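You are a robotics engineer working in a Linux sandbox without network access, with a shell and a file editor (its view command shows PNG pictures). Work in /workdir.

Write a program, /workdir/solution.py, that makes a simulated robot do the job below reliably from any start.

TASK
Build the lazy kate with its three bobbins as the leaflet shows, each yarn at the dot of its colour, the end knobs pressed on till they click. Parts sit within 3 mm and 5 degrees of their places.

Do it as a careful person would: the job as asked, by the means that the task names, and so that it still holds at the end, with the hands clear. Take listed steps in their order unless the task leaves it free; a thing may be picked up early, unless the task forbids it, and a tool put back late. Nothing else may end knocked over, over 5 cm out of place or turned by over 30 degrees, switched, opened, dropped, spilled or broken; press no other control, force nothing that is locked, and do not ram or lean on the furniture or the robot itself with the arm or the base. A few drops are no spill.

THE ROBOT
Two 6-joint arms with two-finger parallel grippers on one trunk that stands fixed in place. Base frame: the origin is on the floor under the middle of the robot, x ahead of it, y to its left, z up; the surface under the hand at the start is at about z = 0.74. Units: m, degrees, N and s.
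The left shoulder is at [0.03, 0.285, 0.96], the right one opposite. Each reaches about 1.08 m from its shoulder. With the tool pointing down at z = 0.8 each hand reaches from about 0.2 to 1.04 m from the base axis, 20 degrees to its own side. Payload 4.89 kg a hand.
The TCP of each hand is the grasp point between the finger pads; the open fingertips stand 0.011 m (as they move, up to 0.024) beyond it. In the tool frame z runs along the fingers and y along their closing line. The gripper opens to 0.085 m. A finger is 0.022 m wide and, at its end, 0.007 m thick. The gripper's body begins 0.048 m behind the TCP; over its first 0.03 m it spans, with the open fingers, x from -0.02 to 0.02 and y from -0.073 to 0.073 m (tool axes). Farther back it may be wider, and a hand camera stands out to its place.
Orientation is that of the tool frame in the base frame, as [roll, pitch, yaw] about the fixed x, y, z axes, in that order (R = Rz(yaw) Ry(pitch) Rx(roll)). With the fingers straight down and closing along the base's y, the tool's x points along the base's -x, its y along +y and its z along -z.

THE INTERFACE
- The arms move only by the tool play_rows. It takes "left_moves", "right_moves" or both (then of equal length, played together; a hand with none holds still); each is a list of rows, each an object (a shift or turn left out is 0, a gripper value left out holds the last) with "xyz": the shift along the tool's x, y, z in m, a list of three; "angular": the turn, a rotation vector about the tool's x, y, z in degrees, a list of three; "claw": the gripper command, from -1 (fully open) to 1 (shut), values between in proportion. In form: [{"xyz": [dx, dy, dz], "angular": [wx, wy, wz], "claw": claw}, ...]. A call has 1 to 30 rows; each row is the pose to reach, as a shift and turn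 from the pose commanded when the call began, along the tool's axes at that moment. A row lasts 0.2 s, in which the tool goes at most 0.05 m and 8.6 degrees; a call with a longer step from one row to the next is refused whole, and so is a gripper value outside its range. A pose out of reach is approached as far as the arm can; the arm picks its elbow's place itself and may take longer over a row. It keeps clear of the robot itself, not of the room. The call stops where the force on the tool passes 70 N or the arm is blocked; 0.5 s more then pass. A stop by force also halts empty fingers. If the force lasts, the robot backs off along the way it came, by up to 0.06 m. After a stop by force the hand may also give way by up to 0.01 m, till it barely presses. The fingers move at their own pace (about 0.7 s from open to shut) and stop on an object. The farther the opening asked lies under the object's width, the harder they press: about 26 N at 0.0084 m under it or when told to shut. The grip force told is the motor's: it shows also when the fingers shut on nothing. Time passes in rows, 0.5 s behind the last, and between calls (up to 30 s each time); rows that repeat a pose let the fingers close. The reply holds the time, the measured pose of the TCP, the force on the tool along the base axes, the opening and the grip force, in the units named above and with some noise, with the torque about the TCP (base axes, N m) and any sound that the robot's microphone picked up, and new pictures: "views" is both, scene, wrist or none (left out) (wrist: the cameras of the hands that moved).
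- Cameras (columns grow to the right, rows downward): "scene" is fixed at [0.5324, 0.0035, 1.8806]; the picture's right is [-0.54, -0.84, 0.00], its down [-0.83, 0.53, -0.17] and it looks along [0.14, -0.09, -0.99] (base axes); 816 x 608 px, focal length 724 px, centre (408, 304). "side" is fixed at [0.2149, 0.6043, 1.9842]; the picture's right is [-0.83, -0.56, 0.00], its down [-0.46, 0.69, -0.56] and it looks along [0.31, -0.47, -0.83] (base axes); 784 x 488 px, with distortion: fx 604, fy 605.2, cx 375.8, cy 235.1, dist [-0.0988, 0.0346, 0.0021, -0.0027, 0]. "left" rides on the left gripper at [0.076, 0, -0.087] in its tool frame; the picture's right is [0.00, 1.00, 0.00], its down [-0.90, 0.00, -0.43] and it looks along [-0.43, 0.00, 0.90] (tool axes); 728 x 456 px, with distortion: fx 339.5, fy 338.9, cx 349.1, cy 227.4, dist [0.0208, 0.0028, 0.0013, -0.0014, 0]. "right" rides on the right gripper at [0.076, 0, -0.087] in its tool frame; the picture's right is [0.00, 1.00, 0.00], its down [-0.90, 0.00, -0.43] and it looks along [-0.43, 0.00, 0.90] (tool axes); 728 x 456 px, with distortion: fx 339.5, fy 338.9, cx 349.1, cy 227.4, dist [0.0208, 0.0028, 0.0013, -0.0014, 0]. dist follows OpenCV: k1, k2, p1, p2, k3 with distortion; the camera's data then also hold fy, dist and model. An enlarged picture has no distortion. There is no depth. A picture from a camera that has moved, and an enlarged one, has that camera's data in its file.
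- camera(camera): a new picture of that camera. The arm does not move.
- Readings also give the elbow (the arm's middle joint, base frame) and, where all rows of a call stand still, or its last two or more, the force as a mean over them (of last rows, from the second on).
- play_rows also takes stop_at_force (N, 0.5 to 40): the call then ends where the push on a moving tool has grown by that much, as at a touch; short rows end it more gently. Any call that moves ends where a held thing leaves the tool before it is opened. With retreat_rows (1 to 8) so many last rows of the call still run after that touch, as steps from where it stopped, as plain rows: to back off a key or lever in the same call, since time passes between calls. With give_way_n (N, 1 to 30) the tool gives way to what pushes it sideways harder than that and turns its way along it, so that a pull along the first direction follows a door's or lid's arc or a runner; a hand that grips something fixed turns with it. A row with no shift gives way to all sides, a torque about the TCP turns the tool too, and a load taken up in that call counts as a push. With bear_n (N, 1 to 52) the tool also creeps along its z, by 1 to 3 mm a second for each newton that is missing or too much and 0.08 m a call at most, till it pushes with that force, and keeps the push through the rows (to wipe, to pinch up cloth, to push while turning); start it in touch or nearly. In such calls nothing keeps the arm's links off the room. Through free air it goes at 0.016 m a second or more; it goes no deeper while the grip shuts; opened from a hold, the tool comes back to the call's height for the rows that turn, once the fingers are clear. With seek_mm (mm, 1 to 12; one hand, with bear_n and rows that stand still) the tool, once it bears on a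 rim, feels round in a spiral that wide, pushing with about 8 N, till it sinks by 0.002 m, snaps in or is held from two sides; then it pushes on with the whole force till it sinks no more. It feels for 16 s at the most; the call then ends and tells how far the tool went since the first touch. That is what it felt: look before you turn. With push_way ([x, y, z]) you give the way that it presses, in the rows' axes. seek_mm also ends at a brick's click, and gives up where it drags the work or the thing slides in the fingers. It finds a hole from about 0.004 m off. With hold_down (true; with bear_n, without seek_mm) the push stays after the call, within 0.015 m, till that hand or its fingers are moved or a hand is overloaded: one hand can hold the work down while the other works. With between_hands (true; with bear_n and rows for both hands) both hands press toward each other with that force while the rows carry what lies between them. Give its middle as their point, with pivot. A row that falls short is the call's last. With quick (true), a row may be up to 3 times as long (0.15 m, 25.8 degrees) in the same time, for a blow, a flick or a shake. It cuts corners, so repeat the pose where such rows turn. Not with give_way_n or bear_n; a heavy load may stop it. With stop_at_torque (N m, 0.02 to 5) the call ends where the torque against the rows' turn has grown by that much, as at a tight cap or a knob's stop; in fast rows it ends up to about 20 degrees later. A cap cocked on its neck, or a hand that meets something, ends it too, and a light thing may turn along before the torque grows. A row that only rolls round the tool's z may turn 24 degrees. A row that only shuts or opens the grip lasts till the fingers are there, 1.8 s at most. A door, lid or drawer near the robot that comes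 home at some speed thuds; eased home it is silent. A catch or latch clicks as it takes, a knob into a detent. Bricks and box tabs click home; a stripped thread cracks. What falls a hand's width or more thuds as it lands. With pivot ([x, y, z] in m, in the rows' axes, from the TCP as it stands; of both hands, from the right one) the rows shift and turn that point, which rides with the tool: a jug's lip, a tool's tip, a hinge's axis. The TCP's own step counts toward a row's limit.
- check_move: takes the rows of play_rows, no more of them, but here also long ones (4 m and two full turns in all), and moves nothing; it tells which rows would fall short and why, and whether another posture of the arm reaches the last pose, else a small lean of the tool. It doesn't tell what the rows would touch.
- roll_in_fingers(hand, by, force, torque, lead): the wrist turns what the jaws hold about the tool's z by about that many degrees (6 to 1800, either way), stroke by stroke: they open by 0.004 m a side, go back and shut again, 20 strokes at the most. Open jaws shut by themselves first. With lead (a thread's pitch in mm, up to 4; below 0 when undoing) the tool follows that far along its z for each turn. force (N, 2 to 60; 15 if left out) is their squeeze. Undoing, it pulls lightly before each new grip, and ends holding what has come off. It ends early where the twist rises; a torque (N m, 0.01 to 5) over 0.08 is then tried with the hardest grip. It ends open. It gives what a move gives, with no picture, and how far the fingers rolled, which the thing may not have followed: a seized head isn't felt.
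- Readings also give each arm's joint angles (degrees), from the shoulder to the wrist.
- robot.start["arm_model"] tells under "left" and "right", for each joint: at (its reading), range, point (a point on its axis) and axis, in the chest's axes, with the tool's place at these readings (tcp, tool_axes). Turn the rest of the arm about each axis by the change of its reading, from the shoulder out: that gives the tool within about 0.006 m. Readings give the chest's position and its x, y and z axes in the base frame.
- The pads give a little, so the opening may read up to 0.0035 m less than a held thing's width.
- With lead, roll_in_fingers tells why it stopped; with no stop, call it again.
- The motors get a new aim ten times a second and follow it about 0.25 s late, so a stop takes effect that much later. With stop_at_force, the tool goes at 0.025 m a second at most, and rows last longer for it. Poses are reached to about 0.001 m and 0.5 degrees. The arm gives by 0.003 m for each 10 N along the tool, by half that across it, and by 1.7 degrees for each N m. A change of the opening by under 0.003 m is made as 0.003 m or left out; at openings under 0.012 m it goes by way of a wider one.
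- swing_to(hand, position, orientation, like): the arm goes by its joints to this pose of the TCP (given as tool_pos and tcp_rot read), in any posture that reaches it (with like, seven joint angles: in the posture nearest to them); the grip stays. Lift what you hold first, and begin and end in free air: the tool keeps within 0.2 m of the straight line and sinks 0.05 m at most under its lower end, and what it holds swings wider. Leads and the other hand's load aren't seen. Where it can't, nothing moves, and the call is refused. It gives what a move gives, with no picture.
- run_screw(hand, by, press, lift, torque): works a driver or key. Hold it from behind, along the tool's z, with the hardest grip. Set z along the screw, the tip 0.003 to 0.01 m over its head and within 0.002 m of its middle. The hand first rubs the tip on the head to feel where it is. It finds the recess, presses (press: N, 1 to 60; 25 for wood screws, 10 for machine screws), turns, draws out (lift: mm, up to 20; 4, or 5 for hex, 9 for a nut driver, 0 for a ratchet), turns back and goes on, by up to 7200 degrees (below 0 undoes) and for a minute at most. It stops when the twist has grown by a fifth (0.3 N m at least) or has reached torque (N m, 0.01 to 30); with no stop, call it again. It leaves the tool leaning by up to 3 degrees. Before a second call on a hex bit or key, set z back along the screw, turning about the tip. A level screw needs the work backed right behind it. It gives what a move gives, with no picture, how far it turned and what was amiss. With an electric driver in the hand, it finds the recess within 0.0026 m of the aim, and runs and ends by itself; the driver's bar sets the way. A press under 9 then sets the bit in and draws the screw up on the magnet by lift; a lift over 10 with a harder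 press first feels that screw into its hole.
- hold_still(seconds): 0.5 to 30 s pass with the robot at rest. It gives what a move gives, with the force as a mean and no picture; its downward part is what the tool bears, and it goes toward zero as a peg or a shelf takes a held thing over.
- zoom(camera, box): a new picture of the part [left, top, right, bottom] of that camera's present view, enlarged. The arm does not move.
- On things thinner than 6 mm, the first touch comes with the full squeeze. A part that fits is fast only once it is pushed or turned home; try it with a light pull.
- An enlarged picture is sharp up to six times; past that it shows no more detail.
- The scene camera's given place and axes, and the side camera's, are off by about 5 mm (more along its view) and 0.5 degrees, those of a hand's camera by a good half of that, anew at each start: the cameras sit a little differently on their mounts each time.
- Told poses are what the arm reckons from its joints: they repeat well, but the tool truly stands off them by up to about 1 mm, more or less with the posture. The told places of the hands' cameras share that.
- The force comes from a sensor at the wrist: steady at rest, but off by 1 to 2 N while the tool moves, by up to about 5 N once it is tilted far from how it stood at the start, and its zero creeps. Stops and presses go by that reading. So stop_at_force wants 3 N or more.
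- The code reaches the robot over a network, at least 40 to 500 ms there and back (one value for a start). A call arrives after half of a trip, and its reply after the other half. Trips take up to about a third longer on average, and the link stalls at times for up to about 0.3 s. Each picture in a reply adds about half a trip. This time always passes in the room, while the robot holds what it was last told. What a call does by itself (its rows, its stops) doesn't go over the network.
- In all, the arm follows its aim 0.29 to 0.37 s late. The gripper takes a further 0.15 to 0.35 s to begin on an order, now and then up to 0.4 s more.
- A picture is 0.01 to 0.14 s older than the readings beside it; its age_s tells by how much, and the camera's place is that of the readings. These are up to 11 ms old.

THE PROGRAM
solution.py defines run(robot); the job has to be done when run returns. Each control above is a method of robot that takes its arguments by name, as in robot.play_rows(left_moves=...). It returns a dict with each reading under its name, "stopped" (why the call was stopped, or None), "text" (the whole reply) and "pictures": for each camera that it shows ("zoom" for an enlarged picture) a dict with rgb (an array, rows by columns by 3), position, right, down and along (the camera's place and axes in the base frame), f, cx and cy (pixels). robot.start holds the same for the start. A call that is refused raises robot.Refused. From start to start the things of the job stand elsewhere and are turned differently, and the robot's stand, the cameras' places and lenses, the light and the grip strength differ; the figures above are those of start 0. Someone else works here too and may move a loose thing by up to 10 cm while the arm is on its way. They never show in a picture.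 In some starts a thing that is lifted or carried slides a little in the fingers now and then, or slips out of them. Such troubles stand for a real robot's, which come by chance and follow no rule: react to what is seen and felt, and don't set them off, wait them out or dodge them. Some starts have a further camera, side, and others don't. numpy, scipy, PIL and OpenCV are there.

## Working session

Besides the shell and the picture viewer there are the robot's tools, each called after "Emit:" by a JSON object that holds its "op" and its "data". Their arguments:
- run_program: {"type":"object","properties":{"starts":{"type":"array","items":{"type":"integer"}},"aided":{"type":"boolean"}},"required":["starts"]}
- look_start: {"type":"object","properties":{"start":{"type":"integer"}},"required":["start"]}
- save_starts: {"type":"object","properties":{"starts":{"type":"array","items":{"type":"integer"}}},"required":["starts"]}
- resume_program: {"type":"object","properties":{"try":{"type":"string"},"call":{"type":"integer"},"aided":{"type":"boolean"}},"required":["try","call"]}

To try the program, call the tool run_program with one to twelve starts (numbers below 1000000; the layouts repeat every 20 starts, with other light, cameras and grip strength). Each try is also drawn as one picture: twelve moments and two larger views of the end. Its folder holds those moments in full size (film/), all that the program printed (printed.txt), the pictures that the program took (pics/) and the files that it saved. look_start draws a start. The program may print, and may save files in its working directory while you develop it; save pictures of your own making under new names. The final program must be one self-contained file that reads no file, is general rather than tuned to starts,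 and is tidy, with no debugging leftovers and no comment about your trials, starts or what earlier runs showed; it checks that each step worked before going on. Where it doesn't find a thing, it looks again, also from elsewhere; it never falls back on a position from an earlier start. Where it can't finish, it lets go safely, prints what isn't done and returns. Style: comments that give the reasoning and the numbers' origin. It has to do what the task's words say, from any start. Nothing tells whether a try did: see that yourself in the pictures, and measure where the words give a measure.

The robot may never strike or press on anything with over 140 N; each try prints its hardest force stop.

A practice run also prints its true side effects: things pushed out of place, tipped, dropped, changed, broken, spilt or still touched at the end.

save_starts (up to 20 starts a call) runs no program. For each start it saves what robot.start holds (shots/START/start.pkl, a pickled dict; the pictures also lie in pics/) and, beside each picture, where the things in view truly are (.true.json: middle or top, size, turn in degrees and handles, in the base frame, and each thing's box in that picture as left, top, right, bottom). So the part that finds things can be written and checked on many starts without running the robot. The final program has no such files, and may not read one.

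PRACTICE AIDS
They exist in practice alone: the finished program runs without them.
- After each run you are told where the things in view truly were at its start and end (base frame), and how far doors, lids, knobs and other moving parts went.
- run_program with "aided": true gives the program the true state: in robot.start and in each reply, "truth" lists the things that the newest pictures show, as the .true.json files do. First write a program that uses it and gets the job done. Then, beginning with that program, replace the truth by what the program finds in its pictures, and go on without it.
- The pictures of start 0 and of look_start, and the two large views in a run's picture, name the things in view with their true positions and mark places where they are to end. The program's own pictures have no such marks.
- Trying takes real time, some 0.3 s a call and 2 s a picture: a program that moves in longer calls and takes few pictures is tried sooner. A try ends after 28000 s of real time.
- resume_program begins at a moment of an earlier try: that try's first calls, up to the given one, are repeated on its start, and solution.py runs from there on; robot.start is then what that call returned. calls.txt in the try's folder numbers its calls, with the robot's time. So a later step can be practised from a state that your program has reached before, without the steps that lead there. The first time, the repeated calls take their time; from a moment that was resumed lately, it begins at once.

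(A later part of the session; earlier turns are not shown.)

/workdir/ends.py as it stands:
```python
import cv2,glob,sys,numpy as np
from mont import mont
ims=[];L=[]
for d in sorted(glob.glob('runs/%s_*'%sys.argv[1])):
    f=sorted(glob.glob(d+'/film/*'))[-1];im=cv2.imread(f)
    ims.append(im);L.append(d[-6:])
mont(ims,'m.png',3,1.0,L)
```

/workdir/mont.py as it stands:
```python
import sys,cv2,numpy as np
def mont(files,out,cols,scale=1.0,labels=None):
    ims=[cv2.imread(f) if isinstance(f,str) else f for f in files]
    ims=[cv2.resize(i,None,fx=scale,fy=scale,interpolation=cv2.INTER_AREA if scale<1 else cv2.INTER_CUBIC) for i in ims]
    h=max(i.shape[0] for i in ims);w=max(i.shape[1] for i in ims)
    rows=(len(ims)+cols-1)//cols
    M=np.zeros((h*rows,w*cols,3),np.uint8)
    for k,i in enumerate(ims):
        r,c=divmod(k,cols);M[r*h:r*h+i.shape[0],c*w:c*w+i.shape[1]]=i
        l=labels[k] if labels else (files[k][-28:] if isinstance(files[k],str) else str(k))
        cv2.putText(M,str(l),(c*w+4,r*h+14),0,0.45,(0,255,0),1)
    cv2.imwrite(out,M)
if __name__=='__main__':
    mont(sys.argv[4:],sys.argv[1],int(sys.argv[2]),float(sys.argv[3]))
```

Emit:
{"op": "run_program", "data": {"starts": [460,461,462,463,468,469,470,471,473,475,477,478]}}

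```text
start 460: the program ran to its end; ended at 729 s after 384 calls; force stops 0; side effects: none; picture: runs/063_start460/film.png
truly, at the start (base frame, m): lazy kate base middle [0.648, -0.033, 0.756], turned -127.0 degrees; steel rod middle [0.648, 0.243, 0.822], turned -98.0 degrees; brake washer middle [0.67, 0.291, 0.772], turned -98.0 degrees; grooved whorl middle [0.618, -0.289, 0.759], turned -87.0 degrees; wound core middle [0.796, -0.367, 0.787], turned -87.0 degrees; bobbin flange middle [0.693, -0.262, 0.757], turned -12.0 degrees; steel rod middle [0.703, 0.235, 0.822], turned -98.0 degrees; brake washer middle [0.739, 0.282, 0.772], turned -98.0 degrees; grooved whorl middle [0.622, -0.376, 0.759], turned -87.0 degrees; wound core middle [0.864, -0.439, 0.775], turned 108.0 degrees; bobbin flange middle [0.712, -0.358, 0.757], turned 138.0 degrees; steel rod middle [0.757, 0.228, 0.822], turned -98.0 degrees; brake washer middle [0.809, 0.272, 0.772], turned -98.0 degrees; grooved whorl middle [0.627, -0.463, 0.759], turned -87.0 degrees; wound core middle [0.769, -0.256, 0.787], turned -138.0 degrees; bobbin flange middle [0.702, -0.474, 0.757], turned -77.0 degrees
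truly, at the end (base frame, m): lazy kate base middle [0.648, -0.033, 0.756], turned -127.0 degrees; steel rod middle [0.711, 0.04, 0.827], turned -93.0 degrees; brake washer middle [0.711, 0.04, 0.777], turned -104.0 degrees; grooved whorl middle [0.596, -0.112, 0.789], turned -84.0 degrees; wound core middle [0.711, 0.04, 0.831], turned -88.0 degrees; bobbin flange middle [0.596, -0.112, 0.871], turned -15.0 degrees; steel rod middle [0.596, -0.112, 0.827], turned -99.0 degrees; brake washer middle [0.653, -0.036, 0.777], turned -111.0 degrees; grooved whorl middle [0.711, 0.04, 0.789], turned -85.0 degrees; wound core middle [0.653, -0.036, 0.831], turned 107.0 degrees; bobbin flange middle [0.711, 0.04, 0.871], turned 137.0 degrees; steel rod middle [0.653, -0.036, 0.827], turned -98.0 degrees; brake washer middle [0.596, -0.112, 0.777], turned -104.0 degrees; grooved whorl middle [0.653, -0.036, 0.789], turned -81.0 degrees; wound core middle [0.596, -0.112, 0.831], turned -135.0 degrees; bobbin flange middle [0.653, -0.036, 0.871], turned -76.0 degrees
The lazy kate is built.

start 461: the program ran to its end; ended at 626 s after 383 calls; force stops 0; side effects: none; picture: runs/063_start461/film.png
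truly, at the start (base frame, m): lazy kate base middle [0.636, 0.096, 0.756], turned -157.0 degrees; steel rod middle [0.588, 0.288, 0.822], turned -74.0 degrees; brake washer middle [0.589, 0.341, 0.772], turned -74.0 degrees; grooved whorl middle [0.573, -0.178, 0.759], turned -90.0 degrees; wound core middle [0.742, -0.245, 0.787], turned 14.0 degrees; bobbin flange middle [0.656, -0.148, 0.757], turned -81.0 degrees; steel rod middle [0.641, 0.302, 0.822], turned -74.0 degrees; brake washer middle [0.656, 0.36, 0.772], turned -74.0 degrees; grooved whorl middle [0.573, -0.265, 0.759], turned -90.0 degrees; wound core middle [0.847, -0.326, 0.761], turned 94.0 degrees; bobbin flange middle [0.66, -0.265, 0.757], turned -90.0 degrees; steel rod middle [0.694, 0.317, 0.822], turned -74.0 degrees; brake washer middle [0.724, 0.378, 0.772], turned -74.0 degrees; grooved whorl middle [0.551, -0.341, 0.759], turned -19.0 degrees; wound core middle [0.747, -0.178, 0.787], turned -90.0 degrees; bobbin flange middle [0.66, -0.352, 0.757], turned -90.0 degrees
truly, at the end (base frame, m): lazy kate base middle [0.636, 0.096, 0.756], turned -157.0 degrees; steel rod middle [0.726, 0.128, 0.827], turned -74.0 degrees; brake washer middle [0.726, 0.128, 0.777], turned -58.0 degrees; grooved whorl middle [0.551, 0.054, 0.789], turned -90.0 degrees; wound core middle [0.727, 0.128, 0.831], turned -6.0 degrees; bobbin flange middle [0.727, 0.128, 0.871], turned -141.0 degrees; steel rod middle [0.552, 0.053, 0.827], turned -75.0 degrees; brake washer middle [0.639, 0.091, 0.777], turned -59.0 degrees; grooved whorl middle [0.726, 0.128, 0.789], turned -160.0 degrees; wound core middle [0.639, 0.091, 0.831], turned 135.0 degrees; bobbin flange middle [0.639, 0.091, 0.871], turned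 -90.0 degrees; steel rod middle [0.639, 0.091, 0.827], turned -75.0 degrees; brake washer middle [0.551, 0.053, 0.777], turned -61.0 degrees; grooved whorl middle [0.639, 0.091, 0.789], turned -15.0 degrees; wound core middle [0.552, 0.053, 0.831], turned -90.0 degrees; bobbin flange middle [0.552, 0.053, 0.871], turned -90.0 degrees
The lazy kate is built.

start 462: the program ran to its end; ended at 739 s after 389 calls; force stops 0; side effects: none; picture: runs/063_start462/film.png
truly, at the start (base frame, m): lazy kate base middle [0.662, -0.046, 0.756], turned 170.0 degrees; steel rod middle [0.62, 0.207, 0.822], turned -92.0 degrees; brake washer middle [0.636, 0.258, 0.772], turned -92.0 degrees; grooved whorl middle [0.619, -0.282, 0.759], turned -87.0 degrees; wound core middle [0.791, -0.336, 0.787], turned 74.0 degrees; bobbin flange middle [0.723, -0.248, 0.757], turned -75.0 degrees; steel rod middle [0.675, 0.206, 0.822], turned -92.0 degrees; brake washer middle [0.706, 0.256, 0.772], turned -92.0 degrees; grooved whorl middle [0.623, -0.369, 0.759], turned -87.0 degrees; wound core middle [0.827, -0.473, 0.787], turned -133.0 degrees; bobbin flange middle [0.71, -0.365, 0.757], turned -87.0 degrees; steel rod middle [0.729, 0.204, 0.822], turned -92.0 degrees; brake washer middle [0.776, 0.254, 0.772], turned -92.0 degrees; grooved whorl middle [0.594, -0.461, 0.759], turned 125.0 degrees; wound core middle [0.792, -0.274, 0.787], turned -87.0 degrees; bobbin flange middle [0.719, -0.475, 0.757], turned 153.0 degrees
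truly, at the end (base frame, m): lazy kate base middle [0.662, -0.046, 0.756], turned 170.0 degrees; steel rod middle [0.567, -0.035, 0.827], turned -96.0 degrees; brake washer middle [0.754, -0.068, 0.777], turned -38.0 degrees; grooved whorl middle [0.754, -0.068, 0.789], turned -86.0 degrees; wound core middle [0.754, -0.069, 0.831], turned 114.0 degrees; bobbin flange middle [0.754, -0.069, 0.871], turned -75.0 degrees; steel rod middle [0.754, -0.068, 0.827], turned -91.0 degrees; brake washer middle [0.567, -0.035, 0.777], turned -92.0 degrees; grooved whorl middle [0.661, -0.052, 0.789], turned -86.0 degrees; wound core middle [0.661, -0.052, 0.831], turned -133.0 degrees; bobbin flange middle [0.661, -0.052, 0.871], turned -87.0 degrees; steel rod middle [0.661, -0.052, 0.827], turned -91.0 degrees; brake washer middle [0.661, -0.052, 0.777], turned -94.0 degrees; grooved whorl middle [0.567, -0.035, 0.789], turned 128.0 degrees; wound core middle [0.567, -0.035, 0.831], turned -58.0 degrees; bobbin flange middle [0.567, -0.036, 0.871], turned 160.0 degrees
Setback: the blue core has left the fingers
The lazy kate is built.

start 463: the program ran to its end; ended at 650 s after 364 calls; force stops 0; side effects: none; picture: runs/063_start463/film.png
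truly, at the start (base frame, m): lazy kate base middle [0.645, 0.006, 0.756], turned -143.0 degrees; steel rod middle [0.563, 0.208, 0.822], turned -89.0 degrees; brake washer middle [0.577, 0.26, 0.772], turned -89.0 degrees; grooved whorl middle [0.577, -0.198, 0.759], turned -138.0 degrees; wound core middle [0.74, -0.302, 0.787], turned -147.0 degrees; bobbin flange middle [0.66, -0.228, 0.757], turned -90.0 degrees; steel rod middle [0.618, 0.209, 0.822], turned -89.0 degrees; brake washer middle [0.647, 0.261, 0.772], turned -89.0 degrees; grooved whorl middle [0.573, -0.315, 0.759], turned -90.0 degrees; wound core middle [0.842, -0.367, 0.775], turned 3.0 degrees; bobbin flange middle [0.66, -0.315, 0.757], turned -90.0 degrees; steel rod middle [0.673, 0.21, 0.822], turned -89.0 degrees; brake washer middle [0.717, 0.262, 0.772], turned -89.0 degrees; grooved whorl middle [0.551, -0.431, 0.759], turned -33.0 degrees; wound core middle [0.748, -0.198, 0.787], turned 52.0 degrees; bobbin flange middle [0.66, -0.402, 0.757], turned -90.0 degrees
truly, at the end (base frame, m): lazy kate base middle [0.645, 0.006, 0.756], turned -143.0 degrees; steel rod middle [0.725, 0.058, 0.827], turned -89.0 degrees; brake washer middle [0.572, -0.056, 0.777], turned -90.0 degrees; grooved whorl middle [0.573, -0.056, 0.789], turned -129.0 degrees; wound core middle [0.725, 0.058, 0.831], turned -147.0 degrees; bobbin flange middle [0.725, 0.058, 0.871], turned -90.0 degrees; steel rod middle [0.573, -0.056, 0.827], turned -89.0 degrees; brake washer middle [0.725, 0.058, 0.777], turned -82.0 degrees; grooved whorl middle [0.725, 0.058, 0.789], turned -73.0 degrees; wound core middle [0.648, 0.001, 0.831], turned 4.0 degrees; bobbin flange middle [0.649, 0.001, 0.871], turned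 -90.0 degrees; steel rod middle [0.649, 0.001, 0.827], turned -89.0 degrees; brake washer middle [0.649, 0.001, 0.777], turned -89.0 degrees; grooved whorl middle [0.649, 0.001, 0.789], turned -46.0 degrees; wound core middle [0.573, -0.056, 0.831], turned 46.0 degrees; bobbin flange middle [0.573, -0.056, 0.871], turned -90.0 degrees
The lazy kate is built.

start 468: the program ran to its end; ended at 660 s after 388 calls; force stops 0; side effects: none; picture: runs/063_start468/film.png
truly, at the start (base frame, m): lazy kate base middle [0.74, -0.062, 0.756], turned 106.0 degrees; steel rod middle [0.705, 0.152, 0.822], turned -88.0 degrees; brake washer middle [0.718, 0.203, 0.772], turned -88.0 degrees; grooved whorl middle [0.673, -0.278, 0.759], turned -90.0 degrees; wound core middle [0.847, -0.365, 0.787], turned -90.0 degrees; bobbin flange middle [0.76, -0.278, 0.757], turned -90.0 degrees; steel rod middle [0.76, 0.154, 0.822], turned -88.0 degrees; brake washer middle [0.788, 0.206, 0.772], turned -88.0 degrees; grooved whorl middle [0.673, -0.365, 0.759], turned -90.0 degrees; wound core middle [0.95, -0.448, 0.761], turned -94.0 degrees; bobbin flange middle [0.76, -0.365, 0.757], turned -90.0 degrees; steel rod middle [0.815, 0.156, 0.822], turned -88.0 degrees; brake washer middle [0.858, 0.208, 0.772], turned -88.0 degrees; grooved whorl middle [0.673, -0.452, 0.759], turned -90.0 degrees; wound core middle [0.83, -0.271, 0.787], turned 50.0 degrees; bobbin flange middle [0.776, -0.48, 0.757], turned 63.0 degrees
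truly, at the end (base frame, m): lazy kate base middle [0.74, -0.062, 0.756], turned 106.0 degrees; steel rod middle [0.707, 0.028, 0.827], turned -87.0 degrees; brake washer middle [0.734, -0.064, 0.777], turned -86.0 degrees; grooved whorl middle [0.76, -0.155, 0.789], turned -90.0 degrees; wound core middle [0.76, -0.155, 0.831], turned -97.0 degrees; bobbin flange middle [0.76, -0.155, 0.871], turned -90.0 degrees; steel rod middle [0.734, -0.063, 0.827], turned -87.0 degrees; brake washer middle [0.76, -0.155, 0.777], turned 0.0 degrees; grooved whorl middle [0.734, -0.063, 0.789], turned -91.0 degrees; wound core middle [0.734, -0.063, 0.831], turned -105.0 degrees; bobbin flange middle [0.734, -0.063, 0.871], turned -90.0 degrees; steel rod middle [0.76, -0.154, 0.827], turned -87.0 degrees; brake washer middle [0.707, 0.028, 0.777], turned -86.0 degrees; grooved whorl middle [0.708, 0.028, 0.789], turned -99.0 degrees; wound core middle [0.707, 0.028, 0.831], turned 50.0 degrees; bobbin flange middle [0.707, 0.028, 0.871], turned 63.0 degrees
The lazy kate is built.

start 469: the program ran to its end; ended at 734 s after 378 calls; force stops 0; side effects: none; picture: runs/063_start469/film.png
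truly, at the start (base frame, m): lazy kate base middle [0.674, -0.031, 0.756], turned 156.0 degrees; steel rod middle [0.651, 0.197, 0.822], turned -81.0 degrees; brake washer middle [0.658, 0.249, 0.772], turned -81.0 degrees; grooved whorl middle [0.628, -0.277, 0.759], turned -91.0 degrees; wound core middle [0.785, -0.351, 0.787], turned 115.0 degrees; bobbin flange middle [0.715, -0.278, 0.757], turned -91.0 degrees; steel rod middle [0.705, 0.205, 0.822], turned -81.0 degrees; brake washer middle [0.727, 0.26, 0.772], turned -81.0 degrees; grooved whorl middle [0.627, -0.364, 0.759], turned -91.0 degrees; wound core middle [0.831, -0.48, 0.787], turned -35.0 degrees; bobbin flange middle [0.714, -0.365, 0.757], turned -91.0 degrees; steel rod middle [0.76, 0.214, 0.822], turned -81.0 degrees; brake washer middle [0.796, 0.271, 0.772], turned -81.0 degrees; grooved whorl middle [0.585, -0.474, 0.759], turned -178.0 degrees; wound core middle [0.765, -0.178, 0.761], turned 3.0 degrees; bobbin flange middle [0.713, -0.452, 0.757], turned -91.0 degrees
truly, at the end (base frame, m): lazy kate base middle [0.674, -0.031, 0.756], turned 156.0 degrees; steel rod middle [0.671, -0.036, 0.827], turned -81.0 degrees; brake washer middle [0.758, -0.075, 0.777], turned -19.0 degrees; grooved whorl middle [0.758, -0.075, 0.789], turned -90.0 degrees; wound core middle [0.758, -0.076, 0.831], turned 116.0 degrees; bobbin flange middle [0.671, -0.036, 0.871], turned -90.0 degrees; steel rod middle [0.758, -0.075, 0.827], turned -81.0 degrees; brake washer middle [0.585, 0.003, 0.777], turned -69.0 degrees; grooved whorl middle [0.585, 0.003, 0.789], turned -91.0 degrees; wound core middle [0.671, -0.036, 0.831], turned -35.0 degrees; bobbin flange middle [0.758, -0.075, 0.871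], turned -90.0 degrees; steel rod middle [0.585, 0.003, 0.827], turned -81.0 degrees; brake washer middle [0.671, -0.036, 0.777], turned -69.0 degrees; grooved whorl middle [0.671, -0.036, 0.789], turned -174.0 degrees; wound core middle [0.585, 0.003, 0.831], turned 81.0 degrees; bobbin flange middle [0.585, 0.003, 0.871], turned -91.0 degrees
Setback: the whorl is not where it was
The lazy kate is built.

start 470: the program ran to its end; ended at 720 s after 354 calls; force stops 0; side effects: none; picture: runs/063_start470/film.png
truly, at the start (base frame, m): lazy kate base middle [0.683, 0.108, 0.756], turned 155.0 degrees; steel rod middle [0.623, 0.298, 0.822], turned -79.0 degrees; brake washer middle [0.627, 0.35, 0.772], turned -79.0 degrees; grooved whorl middle [0.614, -0.137, 0.759], turned 134.0 degrees; wound core middle [0.797, -0.265, 0.787], turned -90.0 degrees; bobbin flange middle [0.71, -0.178, 0.757], turned -90.0 degrees; steel rod middle [0.677, 0.308, 0.822], turned -79.0 degrees; brake washer middle [0.696, 0.364, 0.772], turned -79.0 degrees; grooved whorl middle [0.623, -0.265, 0.759], turned -90.0 degrees; wound core middle [0.822, -0.374, 0.787], turned -128.0 degrees; bobbin flange middle [0.71, -0.265, 0.757], turned -90.0 degrees; steel rod middle [0.731, 0.319, 0.822], turned -79.0 degrees; brake washer middle [0.765, 0.378, 0.772], turned -79.0 degrees; grooved whorl middle [0.595, -0.346, 0.759], turned -29.0 degrees; wound core middle [0.797, -0.15, 0.787], turned -15.0 degrees; bobbin flange middle [0.71, -0.352, 0.757], turned -90.0 degrees
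truly, at the end (base frame, m): lazy kate base middle [0.683, 0.108, 0.756], turned 155.0 degrees; steel rod middle [0.594, 0.142, 0.827], turned -79.0 degrees; brake washer middle [0.681, 0.102, 0.777], turned -70.0 degrees; grooved whorl middle [0.681, 0.102, 0.789], turned 140.0 degrees; wound core middle [0.767, 0.062, 0.831], turned -150.0 degrees; bobbin flange middle [0.767, 0.062, 0.871], turned -150.0 degrees; steel rod middle [0.767, 0.062, 0.827], turned -79.0 degrees; brake washer middle [0.594, 0.142, 0.777], turned -66.0 degrees; grooved whorl middle [0.767, 0.062, 0.789], turned -150.0 degrees; wound core middle [0.68, 0.102, 0.831], turned -127.0 degrees; bobbin flange middle [0.68, 0.102, 0.871], turned -83.0 degrees; steel rod middle [0.68, 0.102, 0.827], turned -80.0 degrees; brake washer middle [0.767, 0.062, 0.777], turned -65.0 degrees; grooved whorl middle [0.594, 0.142, 0.789], turned -29.0 degrees; wound core middle [0.594, 0.143, 0.831], turned -15.0 degrees; bobbin flange middle [0.594, 0.142, 0.871], turned -90.0 degrees
The lazy kate is built.

start 471: the program ran to its end; ended at 688 s after 366 calls; force stops 0; side effects: none; picture: runs/063_start471/film.png
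truly, at the start (base frame, m): lazy kate base middle [0.706, -0.095, 0.756], turned -85.0 degrees; steel rod middle [0.647, 0.152, 0.822], turned -93.0 degrees; brake washer middle [0.665, 0.202, 0.772], turned -93.0 degrees; grooved whorl middle [0.623, -0.328, 0.759], turned -90.0 degrees; wound core middle [0.797, -0.415, 0.787], turned -90.0 degrees; bobbin flange middle [0.71, -0.328, 0.757], turned -90.0 degrees; steel rod middle [0.702, 0.149, 0.822], turned -93.0 degrees; brake washer middle [0.735, 0.198, 0.772], turned -93.0 degrees; grooved whorl middle [0.623, -0.415, 0.759], turned -90.0 degrees; wound core middle [0.887, -0.478, 0.775], turned 32.0 degrees; bobbin flange middle [0.71, -0.415, 0.757], turned -90.0 degrees; steel rod middle [0.757, 0.145, 0.822], turned -93.0 degrees; brake washer middle [0.805, 0.193, 0.772], turned -93.0 degrees; grooved whorl middle [0.623, -0.502, 0.759], turned -90.0 degrees; wound core middle [0.785, -0.355, 0.787], turned 79.0 degrees; bobbin flange middle [0.71, -0.502, 0.757], turned -90.0 degrees
truly, at the end (base frame, m): lazy kate base middle [0.706, -0.095, 0.756], turned -85.0 degrees; steel rod middle [0.721, -0.189, 0.827], turned -97.0 degrees; brake washer middle [0.712, -0.094, 0.777], turned -94.0 degrees; grooved whorl middle [0.704, 0.0, 0.789], turned -90.0 degrees; wound core middle [0.704, 0.0, 0.831], turned -60.0 degrees; bobbin flange middle [0.704, 0.0, 0.871], turned -90.0 degrees; steel rod middle [0.703, 0.0, 0.827], turned -94.0 degrees; brake washer middle [0.703, 0.0, 0.777], turned -95.0 degrees; grooved whorl middle [0.712, -0.094, 0.789], turned -89.0 degrees; wound core middle [0.712, -0.095, 0.831], turned 36.0 degrees; bobbin flange middle [0.721, -0.189, 0.871], turned -89.0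 degrees; steel rod middle [0.712, -0.095, 0.827], turned -94.0 degrees; brake washer middle [0.721, -0.189, 0.777], turned -130.0 degrees; grooved whorl middle [0.721, -0.189, 0.789], turned -79.0 degrees; wound core middle [0.721, -0.189, 0.831], turned 79.0 degrees; bobbin flange middle [0.712, -0.095, 0.871], turned -82.0 degrees
The lazy kate is built.

start 473: the program ran to its end; ended at 649 s after 372 calls; force stops 0; side effects: none; picture: runs/063_start473/film.png
truly, at the start (base frame, m): lazy kate base middle [0.625, -0.088, 0.756], turned -175.0 degrees; steel rod middle [0.596, 0.156, 0.822], turned -84.0 degrees; brake washer middle [0.605, 0.208, 0.772], turned -84.0 degrees; grooved whorl middle [0.581, -0.254, 0.759], turned 13.0 degrees; wound core middle [0.747, -0.365, 0.787], turned -90.0 degrees; bobbin flange middle [0.66, -0.278, 0.757], turned -90.0 degrees; steel rod middle [0.651, 0.162, 0.822], turned -84.0 degrees; brake washer middle [0.675, 0.216, 0.772], turned -84.0 degrees; grooved whorl middle [0.573, -0.365, 0.759], turned -90.0 degrees; wound core middle [0.831, -0.472, 0.775], turned 11.0 degrees; bobbin flange middle [0.66, -0.365, 0.757], turned -90.0 degrees; steel rod middle [0.705, 0.168, 0.822], turned -84.0 degrees; brake washer middle [0.745, 0.223, 0.772], turned -84.0 degrees; grooved whorl middle [0.551, -0.461, 0.759], turned -145.0 degrees; wound core middle [0.756, -0.164, 0.761], turned -178.0 degrees; bobbin flange middle [0.66, -0.452, 0.757], turned -90.0 degrees
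truly, at the end (base frame, m): lazy kate base middle [0.625, -0.088, 0.756], turned -175.0 degrees; steel rod middle [0.626, -0.093, 0.827], turned -83.0 degrees; brake washer middle [0.721, -0.086, 0.777], turned -70.0 degrees; grooved whorl middle [0.721, -0.086, 0.789], turned 22.0 degrees; wound core middle [0.721, -0.086, 0.831], turned -89.0 degrees; bobbin flange middle [0.626, -0.093, 0.871], turned -90.0 degrees; steel rod middle [0.721, -0.086, 0.827], turned -84.0 degrees; brake washer middle [0.626, -0.094, 0.777], turned -78.0 degrees; grooved whorl middle [0.626, -0.094, 0.789], turned -90.0 degrees; wound core middle [0.626, -0.093, 0.831], turned 12.0 degrees; bobbin flange middle [0.722, -0.086, 0.871], turned -89.0 degrees; steel rod middle [0.532, -0.101, 0.827], turned -84.0 degrees; brake washer middle [0.531, -0.101, 0.777], turned -77.0 degrees; grooved whorl middle [0.531, -0.101, 0.789], turned -136.0 degrees; wound core middle [0.532, -0.101, 0.831], turned -153.0 degrees; bobbin flange middle [0.532, -0.101, 0.871], turned -90.0 degrees
The lazy kate is built.

start 475: the program ran to its end; ended at 654 s after 368 calls; force stops 0; side effects: none; picture: runs/063_start475/film.png
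truly, at the start (base frame, m): lazy kate base middle [0.713, -0.066, 0.756], turned -39.0 degrees; steel rod middle [0.678, 0.147, 0.822], turned -84.0 degrees; brake washer middle [0.688, 0.2, 0.772], turned -84.0 degrees; grooved whorl middle [0.671, -0.291, 0.759], turned -87.0 degrees; wound core middle [0.871, -0.398, 0.787], turned 88.0 degrees; bobbin flange middle [0.772, -0.253, 0.757], turned -179.0 degrees; steel rod middle [0.733, 0.153, 0.822], turned -84.0 degrees; brake washer middle [0.757, 0.207, 0.772], turned -84.0 degrees; grooved whorl middle [0.676, -0.378, 0.759], turned -87.0 degrees; wound core middle [0.923, -0.464, 0.775], turned -149.0 degrees; bobbin flange middle [0.792, -0.372, 0.757], turned -31.0 degrees; steel rod middle [0.788, 0.159, 0.822], turned -84.0 degrees; brake washer middle [0.827, 0.215, 0.772], turned -84.0 degrees; grooved whorl middle [0.68, -0.465, 0.759], turned -87.0 degrees; wound core middle [0.845, -0.283, 0.787], turned -87.0 degrees; bobbin flange middle [0.767, -0.461, 0.757], turned -87.0 degrees
truly, at the end (base frame, m): lazy kate base middle [0.713, -0.066, 0.756], turned -39.0 degrees; steel rod middle [0.717, -0.061, 0.827], turned -84.0 degrees; brake washer middle [0.643, -0.001, 0.777], turned -63.0 degrees; grooved whorl middle [0.79, -0.121, 0.789], turned -85.0 degrees; wound core middle [0.643, -0.001, 0.831], turned 88.0 degrees; bobbin flange middle [0.79, -0.121, 0.871], turned -178.0 degrees; steel rod middle [0.79, -0.121, 0.827], turned -84.0 degrees; brake washer middle [0.79, -0.121, 0.777], turned 17.0 degrees; grooved whorl middle [0.717, -0.061, 0.789], turned -92.0 degrees; wound core middle [0.717, -0.061, 0.831], turned -141.0 degrees; bobbin flange middle [0.643, -0.001, 0.871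], turned -32.0 degrees; steel rod middle [0.643, -0.001, 0.827], turned -84.0 degrees; brake washer middle [0.717, -0.061, 0.777], turned -77.0 degrees; grooved whorl middle [0.643, -0.001, 0.789], turned -84.0 degrees; wound core middle [0.79, -0.121, 0.831], turned -87.0 degrees; bobbin flange middle [0.717, -0.061, 0.871], turned -87.0 degrees
The lazy kate is built.

start 477: the program ran to its end; ended at 889 s after 434 calls; force stops 0; side effects: none; picture: runs/063_start477/film.png
truly, at the start (base frame, m): lazy kate base middle [0.756, 0.019, 0.756], turned 162.0 degrees; steel rod middle [0.645, 0.284, 0.822], turned -109.0 degrees; brake washer middle [0.675, 0.328, 0.772], turned -109.0 degrees; grooved whorl middle [0.669, -0.136, 0.759], turned -4.0 degrees; wound core middle [0.847, -0.288, 0.787], turned -33.0 degrees; bobbin flange middle [0.76, -0.178, 0.757], turned -90.0 degrees; steel rod middle [0.697, 0.267, 0.822], turned -109.0 degrees; brake washer middle [0.742, 0.306, 0.772], turned -109.0 degrees; grooved whorl middle [0.673, -0.265, 0.759], turned -90.0 degrees; wound core middle [0.946, -0.34, 0.775], turned -139.0 degrees; bobbin flange middle [0.76, -0.265, 0.757], turned -90.0 degrees; steel rod middle [0.749, 0.249, 0.822], turned -109.0 degrees; brake washer middle [0.808, 0.283, 0.772], turned -109.0 degrees; grooved whorl middle [0.661, -0.345, 0.759], turned -117.0 degrees; wound core middle [0.847, -0.178, 0.787], turned -90.0 degrees; bobbin flange middle [0.76, -0.352, 0.757], turned -90.0 degrees
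truly, at the end (base frame, m): lazy kate base middle [0.756, 0.019, 0.756], turned 162.0 degrees; steel rod middle [0.844, -0.016, 0.827], turned -108.0 degrees; brake washer middle [0.754, 0.014, 0.777], turned -93.0 degrees; grooved whorl middle [0.664, 0.043, 0.789], turned -6.0 degrees; wound core middle [0.844, -0.016, 0.831], turned -64.0 degrees; bobbin flange middle [0.844, -0.016, 0.871], turned -90.0 degrees; steel rod middle [0.754, 0.013, 0.827], turned -111.0 degrees; brake washer middle [0.664, 0.044, 0.777], turned -118.0 degrees; grooved whorl middle [0.754, 0.013, 0.789], turned -90.0 degrees; wound core middle [0.754, 0.013, 0.831], turned -138.0 degrees; bobbin flange middle [0.754, 0.013, 0.871], turned -90.0 degrees; steel rod middle [0.664, 0.044, 0.827], turned -108.0 degrees; brake washer middle [0.844, -0.017, 0.777], turned -117.0 degrees; grooved whorl middle [0.844, -0.017, 0.789], turned -128.0 degrees; wound core middle [0.664, 0.044, 0.831], turned -89.0 degrees; bobbin flange middle [0.664, 0.044, 0.871], turned -89.0 degrees
Setback: the washer is not where it was
Setback: the red core has left the fingers
Setback: the knob has left the fingers
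Setback: the knob had to be drawn into the open
The lazy kate is built.

start 478: the program ran to its end; ended at 638 s after 394 calls; force stops 0; side effects: none; picture: runs/063_start478/film.png
truly, at the start (base frame, m): lazy kate base middle [0.654, -0.068, 0.756], turned -174.0 degrees; steel rod middle [0.541, 0.307, 0.822], turned -116.0 degrees; brake washer middle [0.577, 0.346, 0.772], turned -116.0 degrees; grooved whorl middle [0.573, -0.226, 0.759], turned -90.0 degrees; wound core middle [0.747, -0.313, 0.787], turned -90.0 degrees; bobbin flange middle [0.66, -0.226, 0.757], turned -90.0 degrees; steel rod middle [0.59, 0.282, 0.822], turned -116.0 degrees; brake washer middle [0.639, 0.315, 0.772], turned -116.0 degrees; grooved whorl middle [0.573, -0.313, 0.759], turned -90.0 degrees; wound core middle [0.854, -0.377, 0.76], turned -86.0 degrees; bobbin flange middle [0.66, -0.313, 0.757], turned -90.0 degrees; steel rod middle [0.639, 0.258, 0.822], turned -116.0 degrees; brake washer middle [0.702, 0.284, 0.772], turned -116.0 degrees; grooved whorl middle [0.581, -0.423, 0.759], turned -176.0 degrees; wound core middle [0.747, -0.226, 0.787], turned -90.0 degrees; bobbin flange middle [0.661, -0.4, 0.757], turned -90.0 degrees
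truly, at the end (base frame, m): lazy kate base middle [0.654, -0.068, 0.756], turned -174.0 degrees; steel rod middle [0.655, -0.075, 0.827], turned -117.0 degrees; brake washer middle [0.56, -0.084, 0.777], turned -106.0 degrees; grooved whorl middle [0.75, -0.065, 0.789], turned -90.0 degrees; wound core middle [0.749, -0.065, 0.831], turned -83.0 degrees; bobbin flange middle [0.56, -0.085, 0.871], turned -89.0 degrees; steel rod middle [0.749, -0.065, 0.827], turned -117.0 degrees; brake washer middle [0.655, -0.074, 0.777], turned -106.0 degrees; grooved whorl middle [0.655, -0.075, 0.789], turned -90.0 degrees; wound core middle [0.655, -0.075, 0.831], turned -164.0 degrees; bobbin flange middle [0.75, -0.065, 0.871], turned -91.0 degrees; steel rod middle [0.56, -0.084, 0.827], turned -117.0 degrees; brake washer middle [0.75, -0.065, 0.777], turned -79.0 degrees; grooved whorl middle [0.56, -0.084, 0.789], turned -174.0 degrees; wound core middle [0.56, -0.084, 0.831], turned -89.0 degrees; bobbin flange middle [0.655, -0.075, 0.871], turned -90.0 degrees
The lazy kate is built.
```

```bash
cd /workdir && cmp solution.py sol_061_final.py && cmp solution.py runs/063_start478/solution.py && echo same && python ends.py 063 && cat runs/06[23]_*/printed.txt | sort | uniq -c
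```

```text
same
      1 Setback: the blue core has left the fingers
      1 Setback: the flange has left the fingers
      1 Setback: the knob had to be drawn into the open
      1 Setback: the knob has left the fingers
      1 Setback: the red core has left the fingers
      2 Setback: the rod has left the fingers
      2 Setback: the rod is not where it was
      2 Setback: the washer is not where it was
      3 Setback: the whorl is not where it was
     24 The lazy kate is built.
```

View /workdir/m.png

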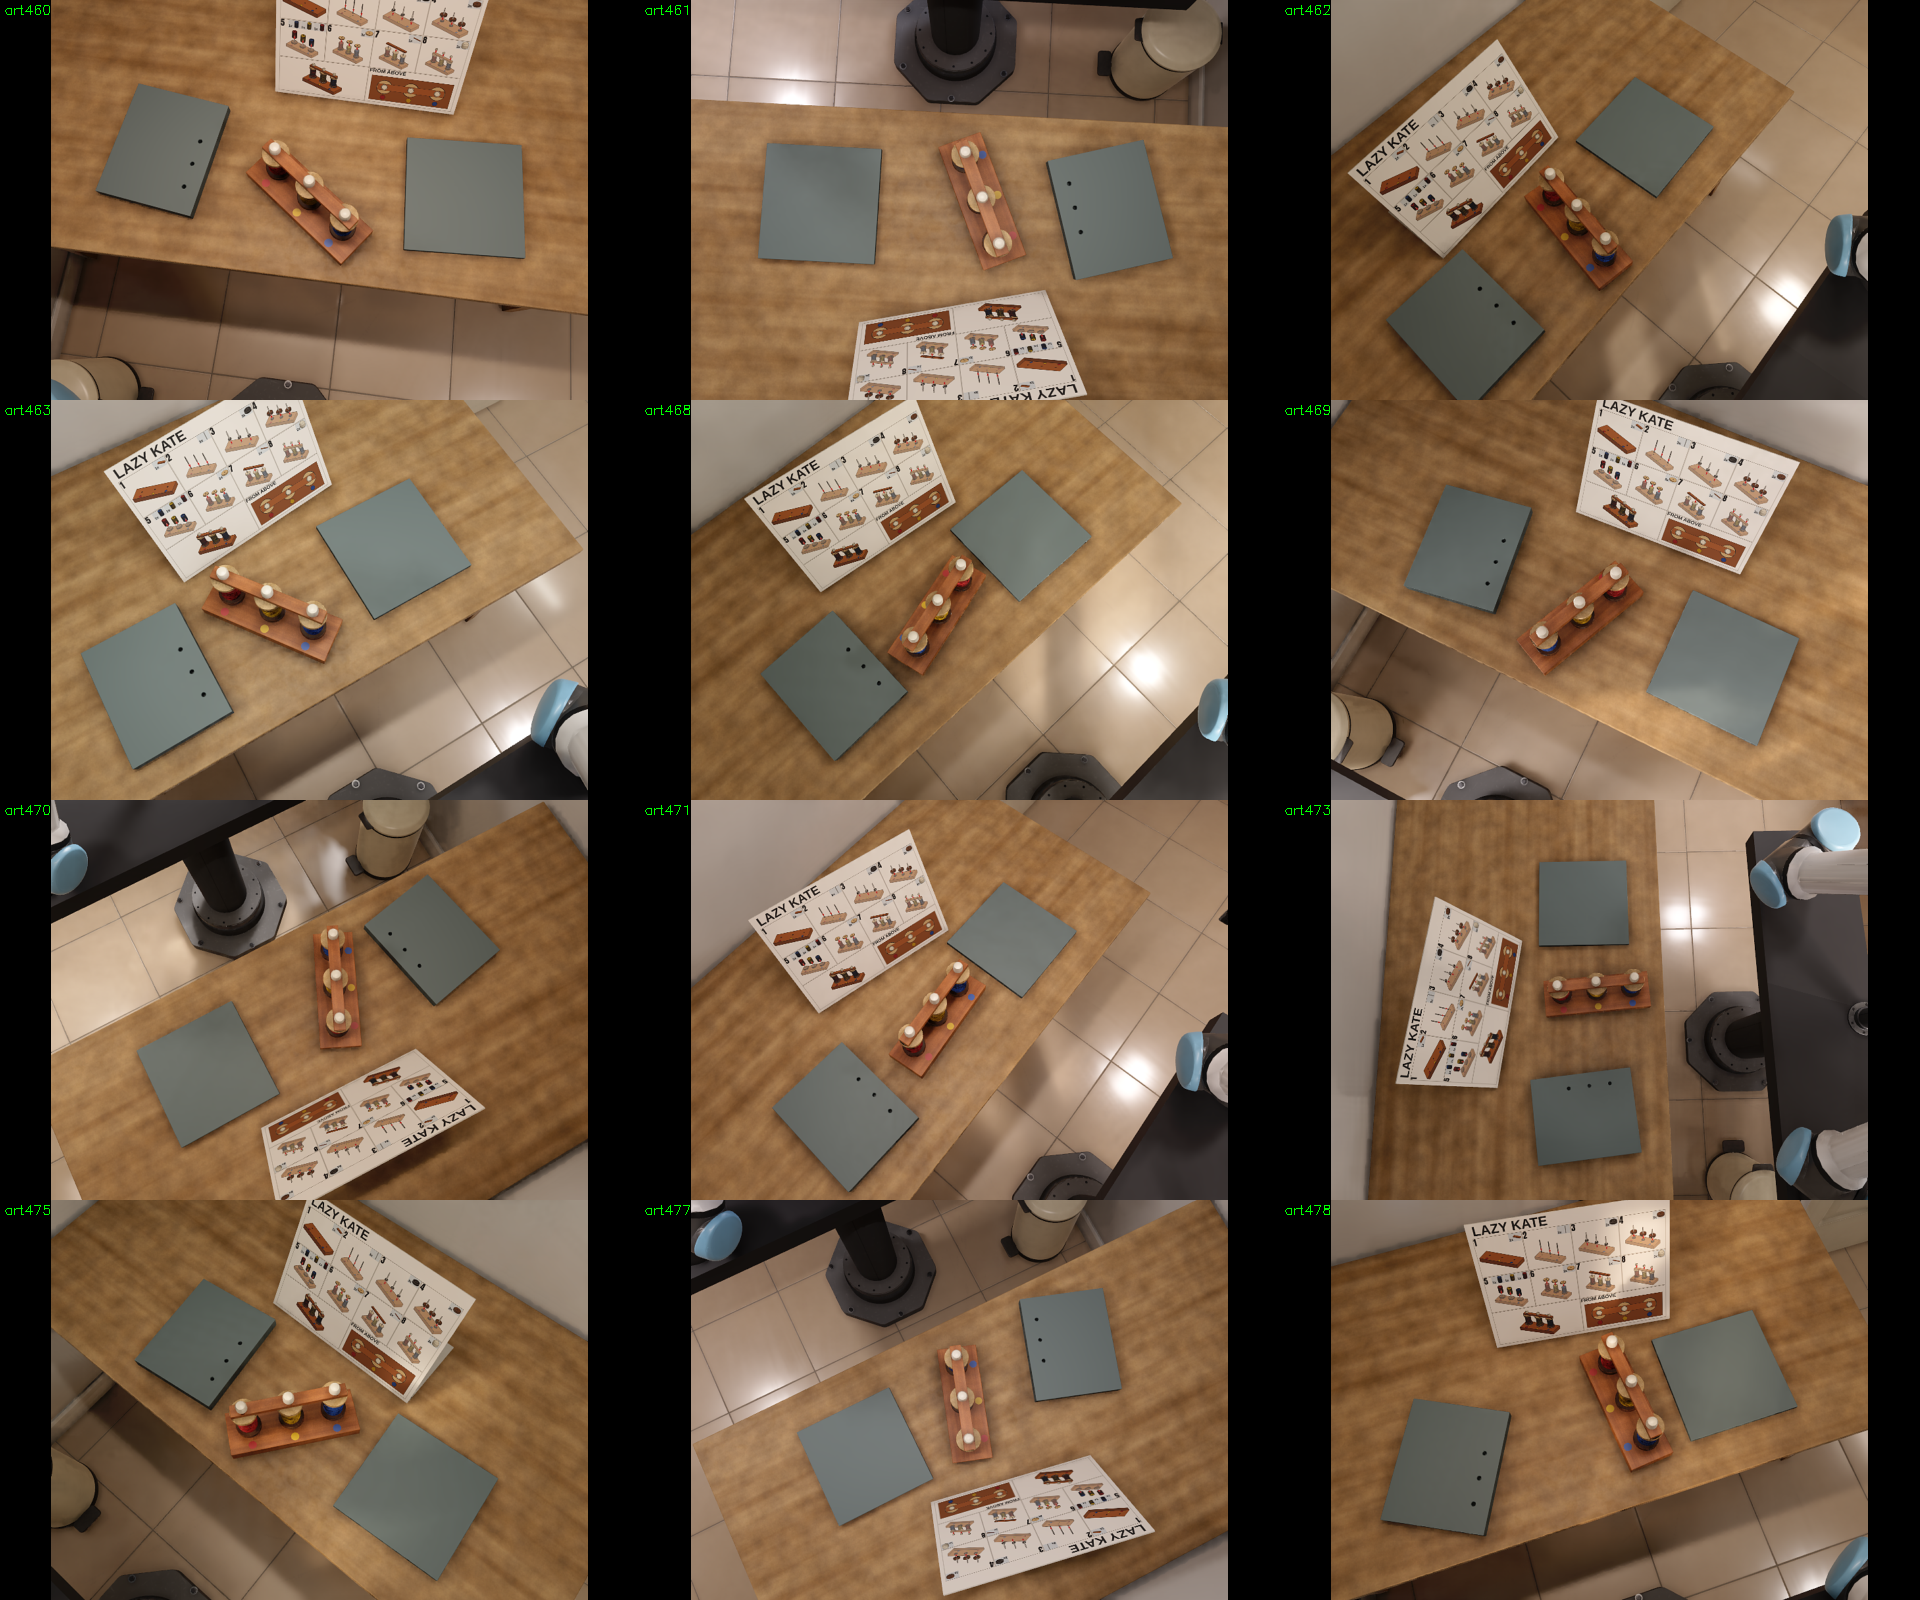

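```bash
cd /workdir && cmp solution.py sol_061_final.py && echo "identical to tested version" && python3 -m py_compile solution.py && echo compiles && wc -l solution.py && grep -nE "truth|open\(|pickle|imwrite|\.save\(|np\.load" solution.py | head
```

```text
identical to tested version
compiles
1866 solution.py
```

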